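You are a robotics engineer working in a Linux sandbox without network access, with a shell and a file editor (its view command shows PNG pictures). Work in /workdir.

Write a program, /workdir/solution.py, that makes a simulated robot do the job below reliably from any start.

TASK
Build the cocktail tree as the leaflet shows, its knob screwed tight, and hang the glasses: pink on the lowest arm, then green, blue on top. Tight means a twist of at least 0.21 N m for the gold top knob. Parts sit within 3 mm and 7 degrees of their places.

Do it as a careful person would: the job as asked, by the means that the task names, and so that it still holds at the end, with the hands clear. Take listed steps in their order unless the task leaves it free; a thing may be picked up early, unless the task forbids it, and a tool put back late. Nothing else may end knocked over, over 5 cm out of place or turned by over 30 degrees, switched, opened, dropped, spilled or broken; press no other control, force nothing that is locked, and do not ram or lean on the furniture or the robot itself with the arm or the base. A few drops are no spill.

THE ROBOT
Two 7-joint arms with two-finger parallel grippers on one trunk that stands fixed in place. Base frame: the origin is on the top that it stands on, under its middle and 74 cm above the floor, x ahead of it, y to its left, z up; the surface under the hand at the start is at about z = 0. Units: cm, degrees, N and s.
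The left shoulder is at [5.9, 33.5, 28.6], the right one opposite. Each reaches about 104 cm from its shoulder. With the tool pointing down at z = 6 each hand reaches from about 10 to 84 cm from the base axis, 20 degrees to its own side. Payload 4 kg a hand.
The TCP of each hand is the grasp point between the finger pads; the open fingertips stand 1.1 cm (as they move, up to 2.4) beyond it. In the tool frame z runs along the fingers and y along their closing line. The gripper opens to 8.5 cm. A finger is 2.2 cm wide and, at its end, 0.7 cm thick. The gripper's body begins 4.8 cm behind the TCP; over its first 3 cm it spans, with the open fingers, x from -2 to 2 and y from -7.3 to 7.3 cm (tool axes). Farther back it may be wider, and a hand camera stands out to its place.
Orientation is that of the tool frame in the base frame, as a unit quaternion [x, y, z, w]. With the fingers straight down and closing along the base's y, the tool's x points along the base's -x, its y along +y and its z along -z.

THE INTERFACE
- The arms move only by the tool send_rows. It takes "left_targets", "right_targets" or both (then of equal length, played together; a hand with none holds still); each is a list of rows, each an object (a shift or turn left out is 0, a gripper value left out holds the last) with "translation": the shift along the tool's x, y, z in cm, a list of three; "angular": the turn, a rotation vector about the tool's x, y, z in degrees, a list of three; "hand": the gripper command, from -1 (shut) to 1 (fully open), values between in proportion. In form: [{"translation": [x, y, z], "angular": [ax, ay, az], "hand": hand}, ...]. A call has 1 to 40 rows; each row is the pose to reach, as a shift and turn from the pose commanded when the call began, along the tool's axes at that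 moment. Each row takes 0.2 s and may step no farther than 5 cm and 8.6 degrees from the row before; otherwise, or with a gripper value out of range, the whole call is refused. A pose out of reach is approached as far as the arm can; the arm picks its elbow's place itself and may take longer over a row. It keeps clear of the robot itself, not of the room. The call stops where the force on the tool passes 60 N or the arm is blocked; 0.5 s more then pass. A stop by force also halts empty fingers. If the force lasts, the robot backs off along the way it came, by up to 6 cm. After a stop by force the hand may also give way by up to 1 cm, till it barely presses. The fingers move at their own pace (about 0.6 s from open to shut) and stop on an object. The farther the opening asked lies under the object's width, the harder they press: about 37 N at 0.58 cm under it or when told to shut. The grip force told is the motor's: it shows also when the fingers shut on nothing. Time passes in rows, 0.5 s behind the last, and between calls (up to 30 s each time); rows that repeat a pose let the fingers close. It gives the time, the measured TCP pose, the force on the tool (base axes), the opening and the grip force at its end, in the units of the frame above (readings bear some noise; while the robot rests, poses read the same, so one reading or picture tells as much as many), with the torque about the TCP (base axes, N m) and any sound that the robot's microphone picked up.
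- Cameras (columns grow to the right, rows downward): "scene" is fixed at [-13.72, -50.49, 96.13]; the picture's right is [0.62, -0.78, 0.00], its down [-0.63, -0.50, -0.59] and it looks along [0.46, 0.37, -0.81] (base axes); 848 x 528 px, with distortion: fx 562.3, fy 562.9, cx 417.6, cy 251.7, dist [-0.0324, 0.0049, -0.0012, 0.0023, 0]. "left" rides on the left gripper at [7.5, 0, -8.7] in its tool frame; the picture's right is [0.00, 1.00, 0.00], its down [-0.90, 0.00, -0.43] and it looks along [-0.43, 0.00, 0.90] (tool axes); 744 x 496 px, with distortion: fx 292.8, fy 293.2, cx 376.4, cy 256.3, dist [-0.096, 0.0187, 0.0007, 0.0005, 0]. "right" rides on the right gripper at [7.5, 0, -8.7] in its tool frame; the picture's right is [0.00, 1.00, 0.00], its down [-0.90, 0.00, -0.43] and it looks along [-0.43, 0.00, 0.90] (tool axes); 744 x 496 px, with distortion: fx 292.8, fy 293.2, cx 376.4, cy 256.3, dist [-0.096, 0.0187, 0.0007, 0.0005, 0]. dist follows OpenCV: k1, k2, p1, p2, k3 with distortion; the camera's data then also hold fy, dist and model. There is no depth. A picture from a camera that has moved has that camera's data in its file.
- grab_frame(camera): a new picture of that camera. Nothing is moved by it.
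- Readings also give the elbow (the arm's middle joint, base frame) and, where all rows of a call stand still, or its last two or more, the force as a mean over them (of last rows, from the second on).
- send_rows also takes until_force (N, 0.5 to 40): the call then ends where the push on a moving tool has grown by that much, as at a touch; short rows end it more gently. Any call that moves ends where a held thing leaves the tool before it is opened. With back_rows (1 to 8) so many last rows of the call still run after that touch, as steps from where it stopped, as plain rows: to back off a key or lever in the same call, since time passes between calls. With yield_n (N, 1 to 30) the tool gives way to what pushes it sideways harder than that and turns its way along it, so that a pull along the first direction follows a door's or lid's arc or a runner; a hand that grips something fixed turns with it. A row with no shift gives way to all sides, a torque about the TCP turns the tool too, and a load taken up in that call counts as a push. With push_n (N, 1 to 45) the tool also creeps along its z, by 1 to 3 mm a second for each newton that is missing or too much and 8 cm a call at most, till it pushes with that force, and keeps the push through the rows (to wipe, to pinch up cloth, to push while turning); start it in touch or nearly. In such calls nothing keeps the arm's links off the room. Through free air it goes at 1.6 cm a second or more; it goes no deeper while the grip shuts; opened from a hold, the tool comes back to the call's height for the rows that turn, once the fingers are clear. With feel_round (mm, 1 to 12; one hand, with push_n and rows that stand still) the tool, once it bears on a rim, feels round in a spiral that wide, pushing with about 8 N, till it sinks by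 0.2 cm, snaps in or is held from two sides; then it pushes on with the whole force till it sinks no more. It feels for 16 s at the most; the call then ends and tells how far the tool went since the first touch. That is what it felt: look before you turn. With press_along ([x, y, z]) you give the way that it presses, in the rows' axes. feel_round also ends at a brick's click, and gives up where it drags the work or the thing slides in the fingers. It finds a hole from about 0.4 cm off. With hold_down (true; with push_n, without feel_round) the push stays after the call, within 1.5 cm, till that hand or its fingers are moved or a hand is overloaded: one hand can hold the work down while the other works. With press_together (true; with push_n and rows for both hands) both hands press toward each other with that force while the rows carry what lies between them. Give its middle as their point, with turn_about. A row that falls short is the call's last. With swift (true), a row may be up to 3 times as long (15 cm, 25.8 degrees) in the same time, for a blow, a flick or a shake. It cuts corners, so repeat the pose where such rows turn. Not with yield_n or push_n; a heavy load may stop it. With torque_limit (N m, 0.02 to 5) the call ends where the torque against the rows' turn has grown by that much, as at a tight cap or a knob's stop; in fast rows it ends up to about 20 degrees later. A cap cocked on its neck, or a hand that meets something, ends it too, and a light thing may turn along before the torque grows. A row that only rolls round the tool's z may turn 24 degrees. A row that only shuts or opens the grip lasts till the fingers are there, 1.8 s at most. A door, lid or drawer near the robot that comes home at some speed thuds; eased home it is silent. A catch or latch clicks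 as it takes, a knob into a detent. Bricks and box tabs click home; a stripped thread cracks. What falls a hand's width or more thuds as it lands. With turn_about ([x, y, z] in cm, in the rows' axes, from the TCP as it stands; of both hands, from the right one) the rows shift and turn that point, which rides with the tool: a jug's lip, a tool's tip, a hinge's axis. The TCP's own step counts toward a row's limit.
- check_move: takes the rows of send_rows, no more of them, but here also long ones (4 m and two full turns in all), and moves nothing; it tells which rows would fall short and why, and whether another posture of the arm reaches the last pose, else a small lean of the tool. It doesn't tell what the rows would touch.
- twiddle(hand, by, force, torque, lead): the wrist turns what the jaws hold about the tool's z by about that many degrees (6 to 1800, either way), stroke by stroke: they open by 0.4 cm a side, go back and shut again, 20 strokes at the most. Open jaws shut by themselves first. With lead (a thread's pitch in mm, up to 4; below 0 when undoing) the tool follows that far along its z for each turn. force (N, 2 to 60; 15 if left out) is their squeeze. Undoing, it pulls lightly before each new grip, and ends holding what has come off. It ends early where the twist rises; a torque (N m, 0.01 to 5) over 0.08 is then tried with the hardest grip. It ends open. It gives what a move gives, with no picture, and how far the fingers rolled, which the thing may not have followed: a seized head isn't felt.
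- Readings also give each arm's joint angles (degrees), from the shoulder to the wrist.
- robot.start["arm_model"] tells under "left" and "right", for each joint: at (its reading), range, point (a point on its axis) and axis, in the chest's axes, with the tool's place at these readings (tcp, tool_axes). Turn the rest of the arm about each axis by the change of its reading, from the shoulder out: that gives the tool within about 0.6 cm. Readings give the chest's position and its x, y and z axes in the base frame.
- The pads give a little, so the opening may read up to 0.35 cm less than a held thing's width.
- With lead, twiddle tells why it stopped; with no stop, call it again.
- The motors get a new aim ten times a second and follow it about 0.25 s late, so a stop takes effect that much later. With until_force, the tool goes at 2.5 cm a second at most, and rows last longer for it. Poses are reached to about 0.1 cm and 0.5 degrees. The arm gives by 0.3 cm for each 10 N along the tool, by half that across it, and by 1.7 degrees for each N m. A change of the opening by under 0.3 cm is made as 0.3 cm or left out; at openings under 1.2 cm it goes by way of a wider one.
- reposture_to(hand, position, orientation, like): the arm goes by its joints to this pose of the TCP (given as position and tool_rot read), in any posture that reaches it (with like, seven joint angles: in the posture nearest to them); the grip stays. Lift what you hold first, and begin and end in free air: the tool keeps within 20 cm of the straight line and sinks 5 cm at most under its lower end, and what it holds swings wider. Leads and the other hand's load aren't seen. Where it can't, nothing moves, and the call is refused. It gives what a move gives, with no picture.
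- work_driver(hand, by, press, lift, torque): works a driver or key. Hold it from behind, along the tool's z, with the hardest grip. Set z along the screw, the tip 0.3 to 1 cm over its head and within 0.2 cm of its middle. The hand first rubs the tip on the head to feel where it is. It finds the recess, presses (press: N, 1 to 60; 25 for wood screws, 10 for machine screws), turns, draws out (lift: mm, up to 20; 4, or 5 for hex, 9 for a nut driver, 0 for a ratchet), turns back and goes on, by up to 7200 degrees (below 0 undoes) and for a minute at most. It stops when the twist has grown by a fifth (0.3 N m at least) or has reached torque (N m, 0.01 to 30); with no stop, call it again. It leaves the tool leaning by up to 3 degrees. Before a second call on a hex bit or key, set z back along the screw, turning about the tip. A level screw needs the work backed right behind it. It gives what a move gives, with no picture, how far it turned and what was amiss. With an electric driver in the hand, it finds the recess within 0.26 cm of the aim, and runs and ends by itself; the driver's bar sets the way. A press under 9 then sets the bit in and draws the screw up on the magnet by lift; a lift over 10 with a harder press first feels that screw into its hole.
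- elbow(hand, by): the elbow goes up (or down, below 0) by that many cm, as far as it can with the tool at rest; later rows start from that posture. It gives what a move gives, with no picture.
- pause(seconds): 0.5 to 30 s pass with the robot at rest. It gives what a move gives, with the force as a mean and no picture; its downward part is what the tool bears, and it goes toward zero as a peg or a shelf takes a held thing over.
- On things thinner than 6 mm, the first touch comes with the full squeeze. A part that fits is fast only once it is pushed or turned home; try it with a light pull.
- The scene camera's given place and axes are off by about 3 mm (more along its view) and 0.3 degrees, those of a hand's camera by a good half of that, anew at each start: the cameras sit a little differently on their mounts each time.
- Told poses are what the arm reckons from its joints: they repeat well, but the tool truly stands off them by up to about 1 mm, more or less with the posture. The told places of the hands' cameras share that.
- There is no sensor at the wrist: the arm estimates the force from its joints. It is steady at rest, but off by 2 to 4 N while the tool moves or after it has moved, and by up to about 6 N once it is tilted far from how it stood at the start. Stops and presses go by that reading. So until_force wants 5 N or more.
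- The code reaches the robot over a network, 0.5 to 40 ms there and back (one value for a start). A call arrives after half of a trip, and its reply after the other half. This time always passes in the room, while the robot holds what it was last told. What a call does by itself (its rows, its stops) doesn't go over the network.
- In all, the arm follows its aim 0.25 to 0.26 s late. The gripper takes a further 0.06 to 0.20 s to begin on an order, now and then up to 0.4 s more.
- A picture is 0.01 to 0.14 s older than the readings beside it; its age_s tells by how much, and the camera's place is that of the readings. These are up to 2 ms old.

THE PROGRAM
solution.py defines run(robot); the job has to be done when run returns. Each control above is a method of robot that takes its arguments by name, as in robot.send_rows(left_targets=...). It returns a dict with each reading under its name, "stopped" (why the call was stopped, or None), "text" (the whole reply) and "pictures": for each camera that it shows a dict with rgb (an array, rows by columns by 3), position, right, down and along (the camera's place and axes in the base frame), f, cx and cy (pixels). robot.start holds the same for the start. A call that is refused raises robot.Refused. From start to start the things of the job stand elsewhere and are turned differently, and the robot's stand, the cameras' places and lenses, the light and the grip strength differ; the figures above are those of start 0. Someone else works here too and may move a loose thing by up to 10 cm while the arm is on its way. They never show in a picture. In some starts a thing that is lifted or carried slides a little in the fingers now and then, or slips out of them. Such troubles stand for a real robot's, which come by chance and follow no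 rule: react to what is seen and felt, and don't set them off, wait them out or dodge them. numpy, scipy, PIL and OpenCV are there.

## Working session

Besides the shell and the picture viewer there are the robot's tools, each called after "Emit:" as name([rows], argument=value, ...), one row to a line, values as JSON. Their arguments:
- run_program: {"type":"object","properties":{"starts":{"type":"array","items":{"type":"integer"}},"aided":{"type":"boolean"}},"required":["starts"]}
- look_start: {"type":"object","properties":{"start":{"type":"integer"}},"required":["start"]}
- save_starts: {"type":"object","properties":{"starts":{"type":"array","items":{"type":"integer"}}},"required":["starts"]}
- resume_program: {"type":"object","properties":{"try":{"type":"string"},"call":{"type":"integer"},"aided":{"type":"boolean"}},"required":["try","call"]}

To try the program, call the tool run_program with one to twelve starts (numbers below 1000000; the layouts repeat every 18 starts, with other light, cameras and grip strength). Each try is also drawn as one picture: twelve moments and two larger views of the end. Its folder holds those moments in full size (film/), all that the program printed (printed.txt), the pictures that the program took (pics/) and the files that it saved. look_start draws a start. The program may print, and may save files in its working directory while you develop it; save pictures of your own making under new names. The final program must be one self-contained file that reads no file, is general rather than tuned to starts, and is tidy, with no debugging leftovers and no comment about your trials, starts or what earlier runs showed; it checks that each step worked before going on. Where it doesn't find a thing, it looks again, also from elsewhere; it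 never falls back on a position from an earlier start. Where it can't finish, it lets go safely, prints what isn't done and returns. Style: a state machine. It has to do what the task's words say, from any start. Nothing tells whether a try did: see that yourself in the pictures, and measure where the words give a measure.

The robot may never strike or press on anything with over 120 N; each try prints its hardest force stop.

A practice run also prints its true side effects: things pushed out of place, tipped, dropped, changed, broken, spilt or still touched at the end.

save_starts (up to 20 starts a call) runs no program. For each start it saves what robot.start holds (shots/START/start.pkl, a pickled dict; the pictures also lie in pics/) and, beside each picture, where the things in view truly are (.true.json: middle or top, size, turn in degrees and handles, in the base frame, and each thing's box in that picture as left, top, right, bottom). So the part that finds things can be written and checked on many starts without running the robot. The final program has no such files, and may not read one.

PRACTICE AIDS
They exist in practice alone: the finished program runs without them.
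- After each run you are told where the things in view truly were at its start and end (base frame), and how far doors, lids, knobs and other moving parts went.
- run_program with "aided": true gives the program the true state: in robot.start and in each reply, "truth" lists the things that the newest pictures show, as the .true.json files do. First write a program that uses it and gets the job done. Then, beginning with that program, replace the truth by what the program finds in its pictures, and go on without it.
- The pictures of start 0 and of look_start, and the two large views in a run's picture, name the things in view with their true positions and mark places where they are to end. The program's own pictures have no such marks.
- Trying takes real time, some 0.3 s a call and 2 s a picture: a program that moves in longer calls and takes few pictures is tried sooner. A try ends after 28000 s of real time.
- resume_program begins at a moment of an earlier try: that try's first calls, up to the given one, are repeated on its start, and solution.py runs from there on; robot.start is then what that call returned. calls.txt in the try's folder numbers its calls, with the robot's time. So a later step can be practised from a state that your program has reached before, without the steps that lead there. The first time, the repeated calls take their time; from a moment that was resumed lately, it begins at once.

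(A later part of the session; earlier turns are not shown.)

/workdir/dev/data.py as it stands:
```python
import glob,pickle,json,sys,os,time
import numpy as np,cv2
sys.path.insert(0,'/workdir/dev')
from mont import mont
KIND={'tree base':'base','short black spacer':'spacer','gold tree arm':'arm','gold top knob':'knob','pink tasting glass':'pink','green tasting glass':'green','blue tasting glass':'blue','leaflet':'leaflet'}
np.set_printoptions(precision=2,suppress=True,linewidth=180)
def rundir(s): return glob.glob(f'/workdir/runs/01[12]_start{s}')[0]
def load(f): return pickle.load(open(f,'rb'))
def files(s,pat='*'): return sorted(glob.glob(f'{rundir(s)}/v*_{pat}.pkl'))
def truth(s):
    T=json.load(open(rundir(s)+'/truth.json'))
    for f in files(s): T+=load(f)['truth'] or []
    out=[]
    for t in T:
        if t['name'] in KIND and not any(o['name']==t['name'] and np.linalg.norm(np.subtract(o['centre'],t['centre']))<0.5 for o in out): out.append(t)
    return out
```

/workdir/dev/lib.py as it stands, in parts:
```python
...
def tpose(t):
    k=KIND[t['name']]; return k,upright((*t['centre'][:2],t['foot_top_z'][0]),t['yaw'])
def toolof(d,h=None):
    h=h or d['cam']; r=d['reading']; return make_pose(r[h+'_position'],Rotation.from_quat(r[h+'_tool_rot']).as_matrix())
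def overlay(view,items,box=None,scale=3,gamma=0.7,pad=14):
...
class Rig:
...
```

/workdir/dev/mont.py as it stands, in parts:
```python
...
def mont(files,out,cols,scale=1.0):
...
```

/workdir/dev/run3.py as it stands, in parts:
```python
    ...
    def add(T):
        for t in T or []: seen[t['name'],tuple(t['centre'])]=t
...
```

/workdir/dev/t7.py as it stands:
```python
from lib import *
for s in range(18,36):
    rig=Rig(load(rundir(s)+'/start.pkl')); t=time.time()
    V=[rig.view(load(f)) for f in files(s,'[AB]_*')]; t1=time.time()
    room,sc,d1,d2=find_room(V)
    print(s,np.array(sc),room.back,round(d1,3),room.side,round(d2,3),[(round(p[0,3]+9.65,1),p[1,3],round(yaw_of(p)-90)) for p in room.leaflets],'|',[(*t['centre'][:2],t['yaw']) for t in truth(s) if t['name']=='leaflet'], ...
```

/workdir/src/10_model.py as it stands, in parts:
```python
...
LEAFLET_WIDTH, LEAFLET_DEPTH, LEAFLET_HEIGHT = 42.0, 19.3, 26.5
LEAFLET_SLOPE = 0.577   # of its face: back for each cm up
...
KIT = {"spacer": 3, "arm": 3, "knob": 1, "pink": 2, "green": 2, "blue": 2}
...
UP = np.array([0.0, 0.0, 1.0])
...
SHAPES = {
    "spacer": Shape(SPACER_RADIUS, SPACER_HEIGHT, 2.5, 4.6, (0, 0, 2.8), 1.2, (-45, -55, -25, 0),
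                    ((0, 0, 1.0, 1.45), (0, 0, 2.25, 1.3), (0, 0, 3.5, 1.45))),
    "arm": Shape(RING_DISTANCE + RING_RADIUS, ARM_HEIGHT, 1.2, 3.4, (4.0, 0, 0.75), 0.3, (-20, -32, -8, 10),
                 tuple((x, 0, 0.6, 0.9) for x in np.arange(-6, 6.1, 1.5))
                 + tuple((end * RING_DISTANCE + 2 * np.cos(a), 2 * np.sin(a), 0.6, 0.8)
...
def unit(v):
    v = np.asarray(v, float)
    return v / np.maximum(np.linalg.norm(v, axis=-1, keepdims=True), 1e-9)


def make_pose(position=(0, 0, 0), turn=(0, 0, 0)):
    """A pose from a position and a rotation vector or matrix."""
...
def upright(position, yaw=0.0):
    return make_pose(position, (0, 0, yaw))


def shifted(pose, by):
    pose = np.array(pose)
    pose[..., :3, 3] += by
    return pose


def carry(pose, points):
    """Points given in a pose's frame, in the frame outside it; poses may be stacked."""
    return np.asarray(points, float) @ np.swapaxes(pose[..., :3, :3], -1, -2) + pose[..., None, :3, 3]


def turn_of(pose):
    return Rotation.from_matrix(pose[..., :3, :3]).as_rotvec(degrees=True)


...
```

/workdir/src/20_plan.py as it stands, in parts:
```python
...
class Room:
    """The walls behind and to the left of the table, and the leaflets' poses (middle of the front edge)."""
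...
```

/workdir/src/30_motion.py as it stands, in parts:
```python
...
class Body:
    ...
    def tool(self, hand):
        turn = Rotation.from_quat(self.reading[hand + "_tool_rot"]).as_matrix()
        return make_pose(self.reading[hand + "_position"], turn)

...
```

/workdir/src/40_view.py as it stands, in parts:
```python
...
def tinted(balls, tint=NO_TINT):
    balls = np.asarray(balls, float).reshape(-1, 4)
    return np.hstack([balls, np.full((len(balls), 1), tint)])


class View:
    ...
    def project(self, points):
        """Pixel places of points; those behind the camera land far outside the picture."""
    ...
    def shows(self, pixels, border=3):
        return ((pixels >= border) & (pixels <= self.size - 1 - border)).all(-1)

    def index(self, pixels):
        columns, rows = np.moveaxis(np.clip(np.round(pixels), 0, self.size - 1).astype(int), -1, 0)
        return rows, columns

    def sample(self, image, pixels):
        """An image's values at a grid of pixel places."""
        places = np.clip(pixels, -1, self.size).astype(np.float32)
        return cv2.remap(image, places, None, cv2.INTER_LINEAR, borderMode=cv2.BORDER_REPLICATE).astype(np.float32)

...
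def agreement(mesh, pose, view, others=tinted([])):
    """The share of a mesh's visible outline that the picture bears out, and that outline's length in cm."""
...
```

```bash
cd /workdir && cat > src/50_find.py <<'E'
# ---------------------------------------------------------------- finding things

class Mosaic:
    """What some views show, laid on level planes over the table."""
    CELL = 0.5
    XS, YS = np.arange(-6, 78, CELL), np.arange(-130, 130, CELL)
    PRINT, LIGHT, SEEN = len(TINTS) + np.arange(3)      # the channels that follow the tints

    def __init__(self, views, others=tinted([])):
        self.layers, self.sources = {}, []
        for view in views:
            light = np.log(view.brightness + 0.1)
            detail = np.clip(np.abs(light - cv2.GaussianBlur(light, (0, 0), 3)) / 0.08 - 0.4, 0, 1)
            images = [looks / np.float32(255) for looks in view.looks] + [detail, light, np.ones_like(light)]
            self.sources.append((view, view.depths(others), images))

    def layer(self, height):
        """Each channel's sum over the views that see a cell."""
        if height not in self.layers:
            cells = np.stack(np.broadcast_arrays(self.XS[:, None], self.YS, height), -1).astype(np.float32)
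            total = 0
            for view, depths, images in self.sources:
                pixels = view.project(cells)
                seen = view.shows(pixels) & (np.linalg.norm(cells - view.origin, axis=-1) < depths[view.index(pixels)])
                total = total + np.array([view.sample(image, pixels) for image in images]) * seen
            self.layers[height] = total
        return self.layers[height]

    def mean(self, channel, points):
        """For a set of points moved to each cell: the mean of a channel there, and how many views see them."""
        steps, heights = np.round(points[:, :2] / self.CELL).astype(int), np.round(points[:, 2]).astype(int)
        reach, sums = np.abs(steps).max(0), 0
        for height in np.unique(heights):
            kernel = np.zeros(2 * reach + 1, np.float32)
            np.add.at(kernel, tuple((steps[heights == height] + reach).T), 1 / len(points))
            sums = sums + np.array([cv2.filter2D(plane, -1, kernel, borderType=cv2.BORDER_CONSTANT)
                                    for plane in self.layer(height)[[channel, self.SEEN]]])
        return sums[0] / np.maximum(sums[1], 0.01), sums[1]

    def peaks(self, channel, patterns, count, apart, weights):
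        """The best matches (score, pose) of patterns: each a pose, points where the channel is high, and where low."""
        best, which = np.zeros(weights.shape), np.zeros(weights.shape, int)
        for k, (pose, inside, outside) in enumerate(patterns):
            (high, seen), (low, seen_outside) = self.mean(channel, inside), self.mean(channel, outside)
            seen = np.maximum(np.minimum(seen, seen_outside), 0)
            scores = weights * (high - low) * seen / (seen + 0.3)
            which[scores > best] = k
            best = np.maximum(best, scores)
        found = []
        for _ in range(count):
            i, j = np.unravel_index(best.argmax(), best.shape)
            found.append((best[i, j], shifted(patterns[which[i, j]][0], (self.XS[i], self.YS[j], 0))))
            best[self.distances(self.XS[i], self.YS[j]) < apart] = 0
        return found

    def distances(self, x, y):
        return np.hypot(self.XS[:, None] - x, self.YS - y)

    def crease(self, axis, start, end, along):
        """The place of the darkest straight line between start and end on an axis; start if none is plain."""
        light, seen = np.moveaxis(self.layer(0)[[self.LIGHT, self.SEEN]], 1 + axis, 1)[..., along]
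        light = np.where(seen > 0, light / np.maximum(seen, 1), np.nan)
        dips = np.minimum(light[:-10], light[10:]) - light[5:-5]
        places = (self.XS, self.YS)[axis][5:-5]
        darkness = np.nan_to_num(np.clip(dips, -0.15, 0.15)).mean(1) * ((places >= start) & (places <= end))
        return places[darkness.argmax()] if darkness.max() > 0.03 else start


def leaflet_border(inset):
    """Points along the front edge and the sides of a leaflet's sloping face, so far inside them."""
    front = [(inset, y, 0) for y in np.arange(-20, 20.1, 1.5)]
    sides = [(z * LEAFLET_SLOPE + x, side * (LEAFLET_WIDTH / 2 - inset), z)
             for z in range(1, 26, 4) for side in (-1, 1) for x in (-0.25, 0.25)]
    return np.array(front + sides)


def leaflet_face(spacing=4):
    return np.array([(z * LEAFLET_SLOPE, y, z) for z in range(1, 26, 4) for y in np.arange(-18, 18.1, spacing)])


def find_room(views):
    """The leaflets, by their print and bright border, and the walls, by the creases at their feet."""
    mosaic = Mosaic(views)
    turns = [upright((0, 0, 0), yaw) for yaw in np.arange(-7.5, 8, 1.5)]
    patterns = [(pose, carry(pose, leaflet_border(0.6)), carry(pose, leaflet_border(-1.0))) for pose in turns]
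    weights = mosaic.mean(mosaic.PRINT, leaflet_face(1))[0] * (mosaic.XS[:, None] > 35)
    found = mosaic.peaks(mosaic.LIGHT, patterns, 3, LEAFLET_WIDTH, weights)
    print(np.array([s for s, _ in found]).round(3))
    leaflets = [pose for score, pose in found if score > 0.09]
    if len(leaflets) < 2:
        return None
    rear = max(pose[0, 3] for pose in leaflets) + LEAFLET_DEPTH
    right, *_, left = sorted(pose[1, 3] for pose in leaflets)
    back = mosaic.crease(0, rear - 1.5, rear + 6, (mosaic.YS > right + 24) & (mosaic.YS < left - 24))
    side = mosaic.crease(1, left + 24, left + 50, (mosaic.XS > 12) & (mosaic.XS < 48))
    return Room(back, side, leaflets)


def resting_poses(kind, fallen):
    """How a kind of part can rest on the table, about its middle."""
    if kind == "arm":
        return [upright((0, 0, 0), yaw) for yaw in range(0, 180, 6)]
    poses = [np.eye(4)]
    if fallen and kind != "base":
        shape = SHAPES[kind]
        lying = make_pose((0, 0, shape.lying_height), (0, 90 + shape.taper, 0)) @ make_pose((0, 0, -shape.height / 2))
        poses += [upright((0, 0, 0), yaw) @ lying for yaw in range(0, 180 if kind == "spacer" else 360, 20)]
    return poses


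def pattern(kind, pose):
    """A resting pose with points on the part, and points around it."""
    mesh = MESHES[kind]
    own = mesh.tints == mesh.tints[0]
    areas = np.cumsum(np.linalg.norm(mesh.normals[own], axis=1))
    inside = carry(pose, mesh.middles[own][np.searchsorted(areas, np.linspace(0, areas[-1], 300, endpoint=False))])
    steps = np.arange(-14, 14.1, Mosaic.CELL)
    around = np.stack(np.broadcast_arrays(steps[:, None], steps, inside[:, 2].mean()), -1).reshape(-1, 3)
    gaps = np.linalg.norm(around[:, None, :2] - inside[:, :2], axis=-1).min(1)
    return pose, inside, around[(gaps > 1.5) & (gaps < 2.3)]


def support(mesh, pose, views, others):
    """How well the views together bear a mesh out, and how many cm of its outline they show."""
    shares, lengths = np.array([agreement(mesh, pose, view, others) for view in views]).T
    return shares @ lengths / max(lengths.sum(), 1e-6), lengths.sum()
E
sed -i 's/room,sc,d1,d2=find_room(V)/room=find_room(V)/; s/np.array(sc),room.back,round(d1,3),room.side,round(d2,3),/room.back,room.side,/' dev/t7.py
cat > dev/t9.py <<'E'
from lib import *
for s in map(int,sys.argv[1:]):
    rig=Rig(load(rundir(s)+'/start.pkl')); 
    V=[rig.view(load(f)) for f in files(s,'[AB]_*')]; t=time.time()
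    room=find_room(V); T=[tpose(t) for t in truth(s) if t['name']!='leaflet']
    others=tinted([(*p,2.6) for L in room.leaflets for p in carry(L,leaflet_face()+(3,0,0))])
    M=Mosaic(V,others); W=((M.XS[:,None]<room.back)&(M.YS<room.side))*1.0
    print(s,room.back,room.side,[L[:2,3] for L in room.leaflets],f'{time.time()-t:.1f}')
    for kind,n in {'base':1,**KIT}.items():
        out=[]; mesh=MESHES[kind]
        for sc,P in M.peaks(mesh.tints[0],[pattern(kind,p) for p in resting_poses(kind,False)],n+3,3.5,W):
            yaw=10 if kind=='arm' else 0
            A=fit(mesh,P,V,(1,1,0,0,0,yaw),others,search=0.8); e=min([np.linalg.norm(q[:2,3]-A[:2,3]) for k,q in T if k==kind])
            sh,ln=support(mesh,A,V,others)
            out.append(f"{'OK' if e<1 else '--'} {sc:.2f} {sh:.2f} {ln:.0f} "+(f'e{e:.2f}' if e<1 else f'({A[0,3]:.0f},{A[1,3]:.0f})'))
        print('  ',kind,' | '.join(out))
    print(f'{time.time()-t:.1f}')
E
cd dev && time python3 t9.py 18 19 29 31
```

```text
[0.23 0.22 0.06]
18 69.0 65.5 [array([ 49.5, -73.5]), array([48.5, 37.5])] 2.8
   base OK 0.77 0.80 414 e0.02 | OK 0.33 0.83 414 e0.09 | OK 0.32 0.80 414 e0.02 | OK 0.31 0.81 415 e0.05
   spacer OK 0.70 0.78 77 e0.11 | OK 0.67 0.84 73 e0.07 | OK 0.61 0.98 38 e0.23 | -- 0.54 0.26 25 (23,-90) | -- 0.50 0.74 28 (51,43) | -- 0.46 0.39 74 (48,2)
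   arm OK 0.78 0.87 564 e0.04 | OK 0.73 0.87 584 e0.03 | OK 0.72 0.73 360 e0.12 | -- 0.50 0.72 86 (-1,11) | -- 0.50 0.76 82 (-6,23) | -- 0.49 0.75 103 (51,34)
   knob OK 0.70 0.82 100 e0.16 | -- 0.59 0.60 102 (41,33) | -- 0.56 0.60 106 (30,28) | -- 0.56 0.47 84 (49,18)
   pink OK 0.71 0.78 133 e0.03 | OK 0.70 0.83 150 e0.08 | OK 0.18 0.90 130 e0.60 | OK 0.17 0.78 133 e0.03 | -- 0.13 0.15 149 (35,-24)
   green OK 0.74 0.93 133 e0.14 | OK 0.68 0.93 132 e0.07 | OK 0.28 0.93 135 e0.13 | OK 0.25 0.93 132 e0.07 | OK 0.21 0.95 135 e0.22
   blue OK 0.69 0.79 123 e0.14 | OK 0.68 0.74 105 e0.74 | OK 0.19 0.65 123 e0.86 | -- 0.11 0.34 105 (18,5) | OK 0.11 0.73 125 e0.57
7.6
[0.23 0.19 0.18]
19 64.5 110.5 [array([ 44.5, -29. ]), array([44., 84.]), array([  40., -103.])] 2.8
   base OK 0.64 0.77 461 e0.14 | -- 0.33 0.48 462 (26,47) | OK 0.28 0.77 461 e0.14 | -- 0.25 0.11 466 (30,46)
   spacer OK 0.61 0.67 86 e0.21 | -- 0.51 0.84 27 (37,-81) | OK 0.50 0.86 17 e0.41 | OK 0.43 0.51 95 e0.30 | -- 0.41 0.52 42 (16,-43) | -- 0.41 0.89 19 (38,-82)
   arm OK 0.80 0.96 335 e0.30 | OK 0.70 0.90 456 e0.23 | OK 0.70 0.86 240 e0.29 | -- 0.57 0.37 108 (10,-35) | -- 0.49 0.33 120 (11,-37) | -- 0.48 0.73 28 (55,-36)
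   knob -- 0.59 0.78 51 (25,75) | -- 0.57 0.57 65 (46,-9) | OK 0.54 0.70 84 e0.22 | -- 0.51 0.75 56 (46,-19)
   pink OK 0.65 0.75 148 e0.18 | OK 0.64 0.74 150 e0.19 | -- 0.23 0.56 151 (33,19) | OK 0.21 0.55 151 e0.99 | OK 0.16 0.74 150 e0.27
   green OK 0.66 0.68 79 e0.83 | OK 0.62 0.73 146 e0.20 | OK 0.20 0.73 146 e0.20 | -- 0.20 0.51 147 (52,37) | OK 0.20 0.79 87 e0.23
   blue OK 0.75 1.00 86 e0.28 | OK 0.64 0.78 158 e0.17 | -- 0.25 0.53 156 (24,18) | OK 0.15 1.00 86 e0.28 | -- 0.14 0.31 157 (23,16)
7.3
[0.24 0.21 0.08]
29 69.0 45.0 [array([ 49.5, -94. ]), array([49.5, 13.5])] 2.7
   base OK 0.69 0.96 448 e0.25 | OK 0.34 0.96 448 e0.25 | OK 0.34 0.96 448 e0.25 | OK 0.30 0.87 448 e0.44
   spacer OK 0.70 0.98 85 e0.20 | OK 0.67 0.93 95 e0.18 | OK 0.64 0.90 87 e0.26 | -- 0.48 0.69 53 (52,18) | -- 0.42 0.23 53 (22,-110) | -- 0.36 0.33 81 (40,-28)
   arm OK 0.82 0.98 445 e0.29 | OK 0.76 0.98 429 e0.29 | OK 0.70 0.99 227 e0.26 | -- 0.52 0.70 108 (52,10) | -- 0.48 0.48 181 (50,26) | -- 0.48 0.41 207 (51,17)
   knob OK 0.70 0.97 84 e0.10 | -- 0.58 0.60 77 (31,7) | -- 0.55 0.51 26 (50,-95) | -- 0.53 0.53 77 (50,-74)
   pink OK 0.70 0.97 61 e0.24 | OK 0.63 1.00 120 e0.24 | -- 0.24 0.61 61 (10,-20) | OK 0.21 1.00 120 e0.24 | OK 0.20 0.98 61 e0.27
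   green OK 0.70 1.00 108 e0.22 | OK 0.69 0.99 163 e0.10 | OK 0.19 0.99 108 e0.48 | OK 0.15 0.99 163 e0.09 | OK 0.15 0.99 163 e0.12
   blue OK 0.63 0.98 157 e0.11 | OK 0.61 0.98 128 e0.08 | OK 0.25 0.98 128 e0.08 | OK 0.20 0.96 127 e0.15 | OK 0.15 0.98 128 e0.09
7.5
[0.25 0.21 0.06]
31 68.5 66.0 [array([ 49.5, -73.5]), array([47.5, 31.5])] 2.8
   base OK 0.69 0.94 353 e0.19 | -- 0.30 0.12 327 (34,5) | OK 0.27 0.94 353 e0.19 | OK 0.27 0.94 353 e0.19
   spacer OK 0.65 0.87 82 e0.09 | OK 0.64 0.82 91 e0.13 | OK 0.60 0.76 108 e0.32 | -- 0.53 1.00 21 (46,-121) | -- 0.47 0.00 0 (-0,-2) | -- 0.41 0.57 28 (50,37)
   arm OK 0.75 0.95 492 e0.21 | OK 0.71 0.91 520 e0.31 | OK 0.57 0.84 435 e0.31 | -- 0.50 0.75 23 (59,45) | -- 0.49 0.71 28 (58,40) | -- 0.49 0.70 27 (56,38)
   knob OK 0.63 0.84 100 e0.25 | -- 0.60 0.53 59 (49,12) | -- 0.56 0.00 0 (3,30) | -- 0.55 0.57 95 (50,-54)
   pink OK 0.67 0.93 140 e0.08 | OK 0.56 0.94 86 e0.20 | -- 0.30 0.51 87 (10,-6) | OK 0.19 0.94 141 e0.07 | OK 0.15 0.96 138 e0.09
   green OK 0.67 0.94 134 e0.13 | OK 0.67 0.95 53 e0.22 | OK 0.21 0.94 133 e0.13 | -- 0.19 0.29 79 (27,-99) | OK 0.18 0.94 133 e0.15
   blue OK 0.67 0.94 150 e0.13 | OK 0.63 0.90 175 e0.25 | OK 0.20 0.95 151 e0.01 | OK 0.20 0.94 175 e0.17 | OK 0.18 0.95 150 e0.21
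7.3
real	0m31.066s
user	0m30.759s
sys	0m0.491s
```

```bash
cd /workdir && ls runs/005_start0/*.pkl runs/006_start0/*.pkl runs/010_start0/*.pkl | grep -E "held|entry" | tr '\n' ' '; cat > dev/t10.py <<'E'
from lib import *
rig=Rig(dict(pickle.load(open('/workdir/shots/0/start.pkl','rb'))))
print(rig.eyes.mount)
F=sorted(f for r in('005','006','010') for f in glob.glob(f'/workdir/runs/{r}_start0/v*.pkl') if 'held' in f or 'entry' in f)
ims=[]; rnd=np.random.default_rng(0)
for f in F:
    d=load(f); v=rig.view(d); tool=toolof(d); kind=os.path.basename(f).split('_')[2]; sh=SHAPES[kind]
    t=min([t for t in d['truth'] if KIND[t['name']]==kind],key=lambda t:np.linalg.norm(t['centre']-tool[:3,3]))
    P=upright(np.array(t['centre'])-(0,0,sh.height/2),t['yaw']); mesh=MESHES[kind]; R=[]
    for k in range(6):
        piv=make_pose(tool[:3,3],tool[:3,:3]); D=piv@make_pose(rnd.normal(0,0.35,3)*(1,0,1),(0,rnd.normal(0,5),0))@np.linalg.inv(piv) if k else np.eye(4)
        A=fit(mesh,D@P,[v],(0.8,0.06,0.8,1,10,1),search=1.0,axes=tool[:3,:3])
        e=carry(A,[(0,0,0)])[0]-P[:3,3]; h=unit(tool[:3,1]); a=np.cross(h,UP)
        R.append([e@a,e@h,e[2],turn_of(A@np.linalg.inv(P))@h,*agreement(mesh,A,v)])
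        if k==0: A0=A
    R=np.array(R); print(f[14:17],os.path.basename(f)[5:-4],t['tilt'],R[0],'maxdev',np.abs(R-R[0]).max(0)[:4])
    if 'entry' in f and len(ims)<8 and os.path.basename(f).split('_')[1] in '0 1 3 6 7 8 9 12'.split(): ims.append(overlay(v,[(mesh,A0)],box=(0,0,744,496),scale=0.62))
mont(ims,'/workdir/pics/m1.png',3)
E
cd dev && time python3 t10.py
```

```text
runs/005_start0/v003_0_spacer_held.pkl runs/005_start0/v004_0_spacer_entry.pkl runs/005_start0/v008_1_arm_held.pkl runs/005_start0/v009_1_arm_entry.pkl runs/005_start0/v013_2_spacer_held.pkl runs/005_start0/v014_2_spacer_entry.pkl runs/005_start0/v018_3_arm_held.pkl runs/005_start0/v019_3_arm_entry.pkl runs/006_start0/v003_4_spacer_held.pkl runs/006_start0/v004_4_spacer_entry.pkl runs/006_start0/v008_5_arm_held.pkl runs/006_start0/v009_5_arm_entry.pkl runs/006_start0/v013_6_knob_held.pkl runs/006_start0/v014_6_knob_entry.pkl runs/010_start0/v004_7_pink_held.pkl runs/010_start0/v005_7_pink_entry.pkl runs/010_start0/v009_8_pink_held.pkl runs/010_start0/v010_8_pink_entry.pkl runs/010_start0/v014_9_green_held.pkl runs/010_start0/v015_9_green_entry.pkl runs/010_start0/v019_10_green_held.pkl runs/010_start0/v020_10_green_entry.pkl runs/010_start0/v024_11_blue_held.pkl runs/010_start0/v025_11_blue_entry.pkl runs/010_start0/v029_12_blue_held.pkl runs/010_start0/v030_12_blue_entry.pkl {'left': array([ 0.31,  0.04, -0.35]), 'right': array([ 0.  ,  0.07, -0.29])}
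005 0_spacer_held 0 [ 0.13  0.04 -0.01  1.26  1.    7.87] maxdev [0.   0.   0.   0.01]
005 0_spacer_entry 0 [ 0.09  0.04 -0.01  1.31  1.    8.07] maxdev [0.   0.   0.   0.03]
005 1_arm_held 0 [ 0.06  0.04  0.06 -0.34  0.71 24.89] maxdev [0.   0.   0.   0.01]
005 1_arm_entry 0 [ 0.14  0.02  0.05 -0.34  0.72 24.7 ] maxdev [0.   0.   0.   0.02]
005 2_spacer_held 0 [ 0.08 -0.02 -0.06  1.26  1.    8.38] maxdev [0.   0.   0.   0.01]
005 2_spacer_entry 1 [ 0.11  0.07 -0.06  0.84  1.    8.32] maxdev [0.   0.   0.   0.01]
005 3_arm_held 3 [-0.    0.02 -0.03  3.55  0.9  26.63] maxdev [0.   0.01 0.01 0.06]
005 3_arm_entry 3 [-0.09  0.   -0.09  3.99  0.85 26.67] maxdev [0.   0.   0.   0.02]
006 4_spacer_held 0 [ 0.05 -0.02 -0.09  1.39  1.    8.38] maxdev [0.01 0.   0.   0.07]
006 4_spacer_entry 1 [ 0.08  0.08 -0.13  1.21  1.    8.18] maxdev [0.   0.   0.   0.01]
006 5_arm_held 0 [-0.16 -0.03 -0.2   1.53  0.72 27.79] maxdev [0.   0.01 0.01 0.07]
006 5_arm_entry 0 [-0.17 -0.01 -0.14  1.22  0.76 27.77] maxdev [ 1.22  0.04  1.2  11.67]
006 6_knob_held 0 [-0.21 -0.01 -0.09  1.86  0.69  7.53] maxdev [0.   0.   0.01 0.2 ]
006 6_knob_entry 0 [-2.04 -0.06  0.84 40.27  0.64  9.25] maxdev [0.03 0.01 0.03 0.66]
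010 7_pink_held 0 [ 0.19  0.07 -0.11  0.41  0.99 21.38] maxdev [0.   0.   0.   0.03]
010 7_pink_entry 0 [ 0.18  0.03 -0.07 -1.06  0.97 21.27] maxdev [0.   0.   0.   0.03]
010 8_pink_held 2 [-0.11  0.18 -0.06  0.38  1.   21.18] maxdev [0.  0.  0.  0.1]
010 8_pink_entry 2 [ 0.02  0.07 -0.16 -1.79  0.96 21.06] maxdev [0.   0.   0.   0.02]
010 9_green_held 0 [ 0.24 -0.02 -0.15 -0.02  1.   20.57] maxdev [0.   0.   0.   0.03]
010 9_green_entry 0 [ 0.22 -0.03 -0.1  -1.02  0.9  20.69] maxdev [0.   0.   0.   0.03]
010 10_green_held 0 [ 0.06 -0.03 -0.02  1.63  1.   18.97] maxdev [0.   0.   0.   0.02]
010 10_green_entry 0 [ 0.02 -0.02 -0.08  1.48  0.98 19.11] maxdev [0.   0.   0.   0.09]
010 11_blue_held 0 [ 0.16  0.13 -0.06 -0.67  1.   21.25] maxdev [0.   0.   0.   0.02]
010 11_blue_entry 0 [ 0.07  0.1  -0.06  1.01  0.93 21.69] maxdev [0.03 0.01 0.02 0.55]
010 12_blue_held 0 [ 0.11  0.17 -0.05 -1.08  1.   21.52] maxdev [0.   0.01 0.   0.12]
010 12_blue_entry 0 [ 0.13  0.09 -0.06  0.04  0.81 21.55] maxdev [0.   0.   0.   0.07]
real	0m3.942s
user	0m3.891s
sys	0m0.189s
```

View /workdir/pics/m1.png

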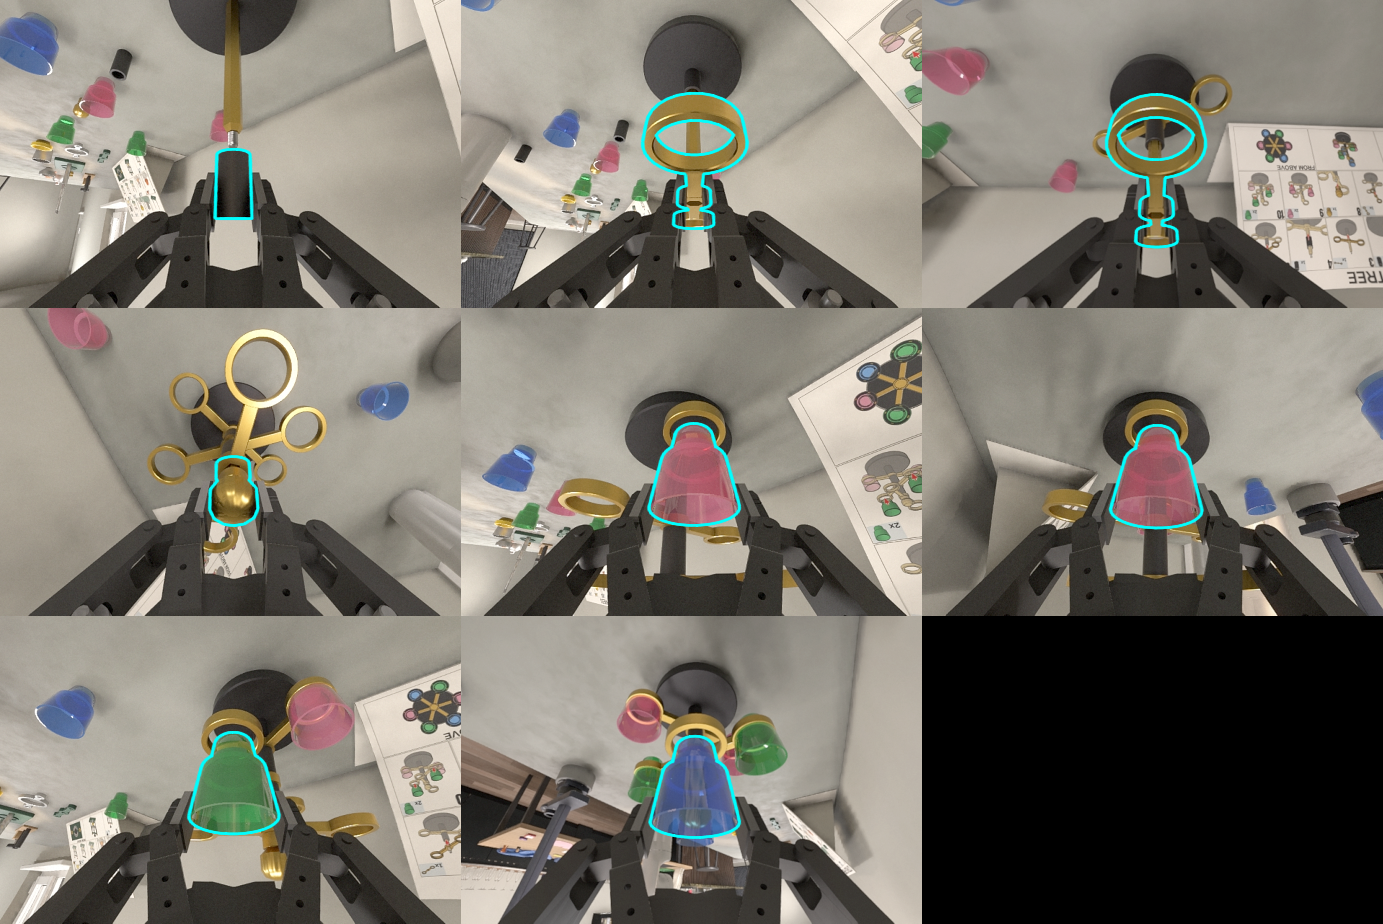

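```bash
cd /workdir && ls runs/005_start0/pics | wc -l; ls runs/005_start0/*.pkl | wc -l; head -30 runs/005_start0/calls.txt | cut -c1-220; python3 - <<'E'
import pickle
d=pickle.load(open('/workdir/runs/005_start0/v004_0_spacer_entry.pkl','rb'))
print(d['reading']['text']); print([k for k in d['reading']])
d=pickle.load(open('/workdir/runs/005_start0/v005_0_spacer_done.pkl','rb'))
print(d['reading']['text'][-300:])
E
tail -30 runs/005_start0/printed.txt | cut -c1-250
```

```text
48
21
1 19.5 s reposture_to
2 21.0 s send_rows
3 27.8 s reposture_to
4 27.8 s grab_frame
5 29.1 s send_rows
6 29.1 s grab_frame
7 31.1 s send_rows
8 32.6 s send_rows
9 33.5 s send_rows
10 34.6 s send_rows
11 36.6 s reposture_to
12 38.3 s reposture_to
13 38.3 s grab_frame
14 39.2 s send_rows
15 39.3 s grab_frame
16 47.4 s send_rows
17 49.3 s send_rows
18 51.9 s send_rows
19 51.9 s grab_frame
20 53.6 s reposture_to
21 54.9 s send_rows
22 57.6 s reposture_to
23 63.0 s reposture_to
24 63.0 s grab_frame
25 64.4 s send_rows
26 64.4 s grab_frame
27 66.3 s send_rows
28 67.8 s send_rows
29 68.8 s send_rows
30 70.1 s send_rows
time_s: 39.2
left_position: [47.23, 17.81, 89.98]
left_tool_rot: [0.797, -0.141, 0.578, 0.104]
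left_force: [0.0, 1.2, -1.1]
left_wrist_torque: [-0.71, -0.34, -0.43]
left_finger_gap: 8.52
left_finger_force: 0.1
left_joint angles: [11.0, 3.6, -12.5, 19.3, 3.4, 85.3, -0.7]
left_elbow: [8.59, 33.11, 70.61]
right_position: [42.08, 2.51, 24.87]
right_tool_rot: [0.358, 0.852, -0.148, 0.352]
right_force: [2.7, -0.7, -0.1]
right_wrist_torque: [0.06, 0.27, -0.3]
right_finger_gap: 2.4
right_finger_force: 36.4
right_joint angles: [66.2, 40.1, -2.7, 76.4, 41.8, 87.1, 54.5]
right_elbow: [17.41, -8.39, 60.78]
right joints allow a turn about the tool's z of: [310.0, -130.0]
chest position: [0.01, 0.01, 28.58]
chest axes: [[1.0, 0.0, 0.0], [0.0, 1.0, 0.0], [0.0, 0.0, 1.0]]
['stopped', 'text', 'time_s', 'left_position', 'left_tool_rot', 'left_force', 'left_wrist_torque', 'left_finger_gap', 'left_finger_force', 'left_joint angles', 'left_elbow', 'right_position', 'right_tool_rot', 'right_force', 'right_wrist_torque', 'right_finger_gap', 'right_finger_force', 'right_joint angles', 'right_elbow', "right joints allow a turn about the tool's z of", 'chest position', 'chest axes']
inger_gap: 4.6
right_finger_force: 0.0
right_joint angles: [65.4, 37.8, -4.1, 72.8, 42.2, 91.8, 58.0]
right_elbow: [17.21, -9.8, 61.91]
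right joints allow a turn about the tool's z of: [310.0, -130.0]
chest position: [0.01, 0.01, 28.58]
chest axes: [[1.0, 0.0, 0.0], [0.0, 1.0, 0.0], [0.0, 0.0, 1.0]]
117 down right [42.11, 2.51, 11.77] F [1.8, 0.4, 3.1] T [-0.27, 0.29, -0.39] gap 2.48 37.1 None []
  left to go [-0.01  0.    0.19]
118 released right [42.1, 2.51, 11.77] F [2.1, 0.7, -0.7] T [-0.21, 0.26, -0.38] gap 4.56 0.1 None []
  placed ([42.7, 1.9, 10.4], -136.0, 0, [8.1, 12.6]) want [42.7  1.9  7.9] -1
  base [42.7, 1.9, 10.3] -1.0 0
  repo None 8.8
137 grip arm left [41.69, 28.89, 2.88] F [-0.3, 0.0, -0.3] T [0.21, 0.04, 0.15] gap 1.2 36.3 None []
140 lifted left [41.71, 28.89, 13.94] F [-0.2, 1.1, -1.6] T [-0.13, -0.12, -0.08] gap 1.2 36.6 None []
  held exp [42.71  1.93 25.8 ] 179.2 true [42.7, 1.9, 25.5] 179.0 3 base {'name': 'tree base', 'centre': [42.7, 1.9, 10.3], 'size': [15.0, 15.0, 20.7], 'yaw': -1.0, 'tilt': 0, 'foot_top_z': [0.0, 20.7]}
149 down left [37.96, 1.9, 15.64] F [-1.5, -0.4, 5.7] T [-0.24, -0.26, -0.07] gap 1.2 36.9 None []
  left to go [-0.01 -0.07  0.36]
151 released left [37.95, 1.92, 15.64] F [-1.0, -0.3, -0.2] T [-0.22, 0.01, -0.06] gap 3.4 0.3 None []
  placed ([42.7, 1.9, 13.2], 179.0, 0, [12.6, 13.8]) want [42.7  1.9 12.4] 179
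  base [42.7, 1.9, 10.3] -1.0 0
  repo None 9.7
Traceback (most recent call last):
  File "solution.py", line 794, in run
    for k,st in enumerate(x.b.sequence()[:7]): x.step(st,k)
                                               ~~~~~~^^^^^^
  File "solution.py", line 774, in step
    T=s.snap(h,f'{k}_{st.kind}_hover'); t=s.near(T,st.kind,p.thing.pose[:3,3])
                                          ~~~~~~^^^^^^^^^^^^^^^^^^^^^^^^^^^^^^
  File "solution.py", line 766, in near
    c=[t for t in T if KIND[t['name']]==kind]
                       ~~~~^^^^^^^^^^^
KeyError: 'yellow pulp sieve'
```

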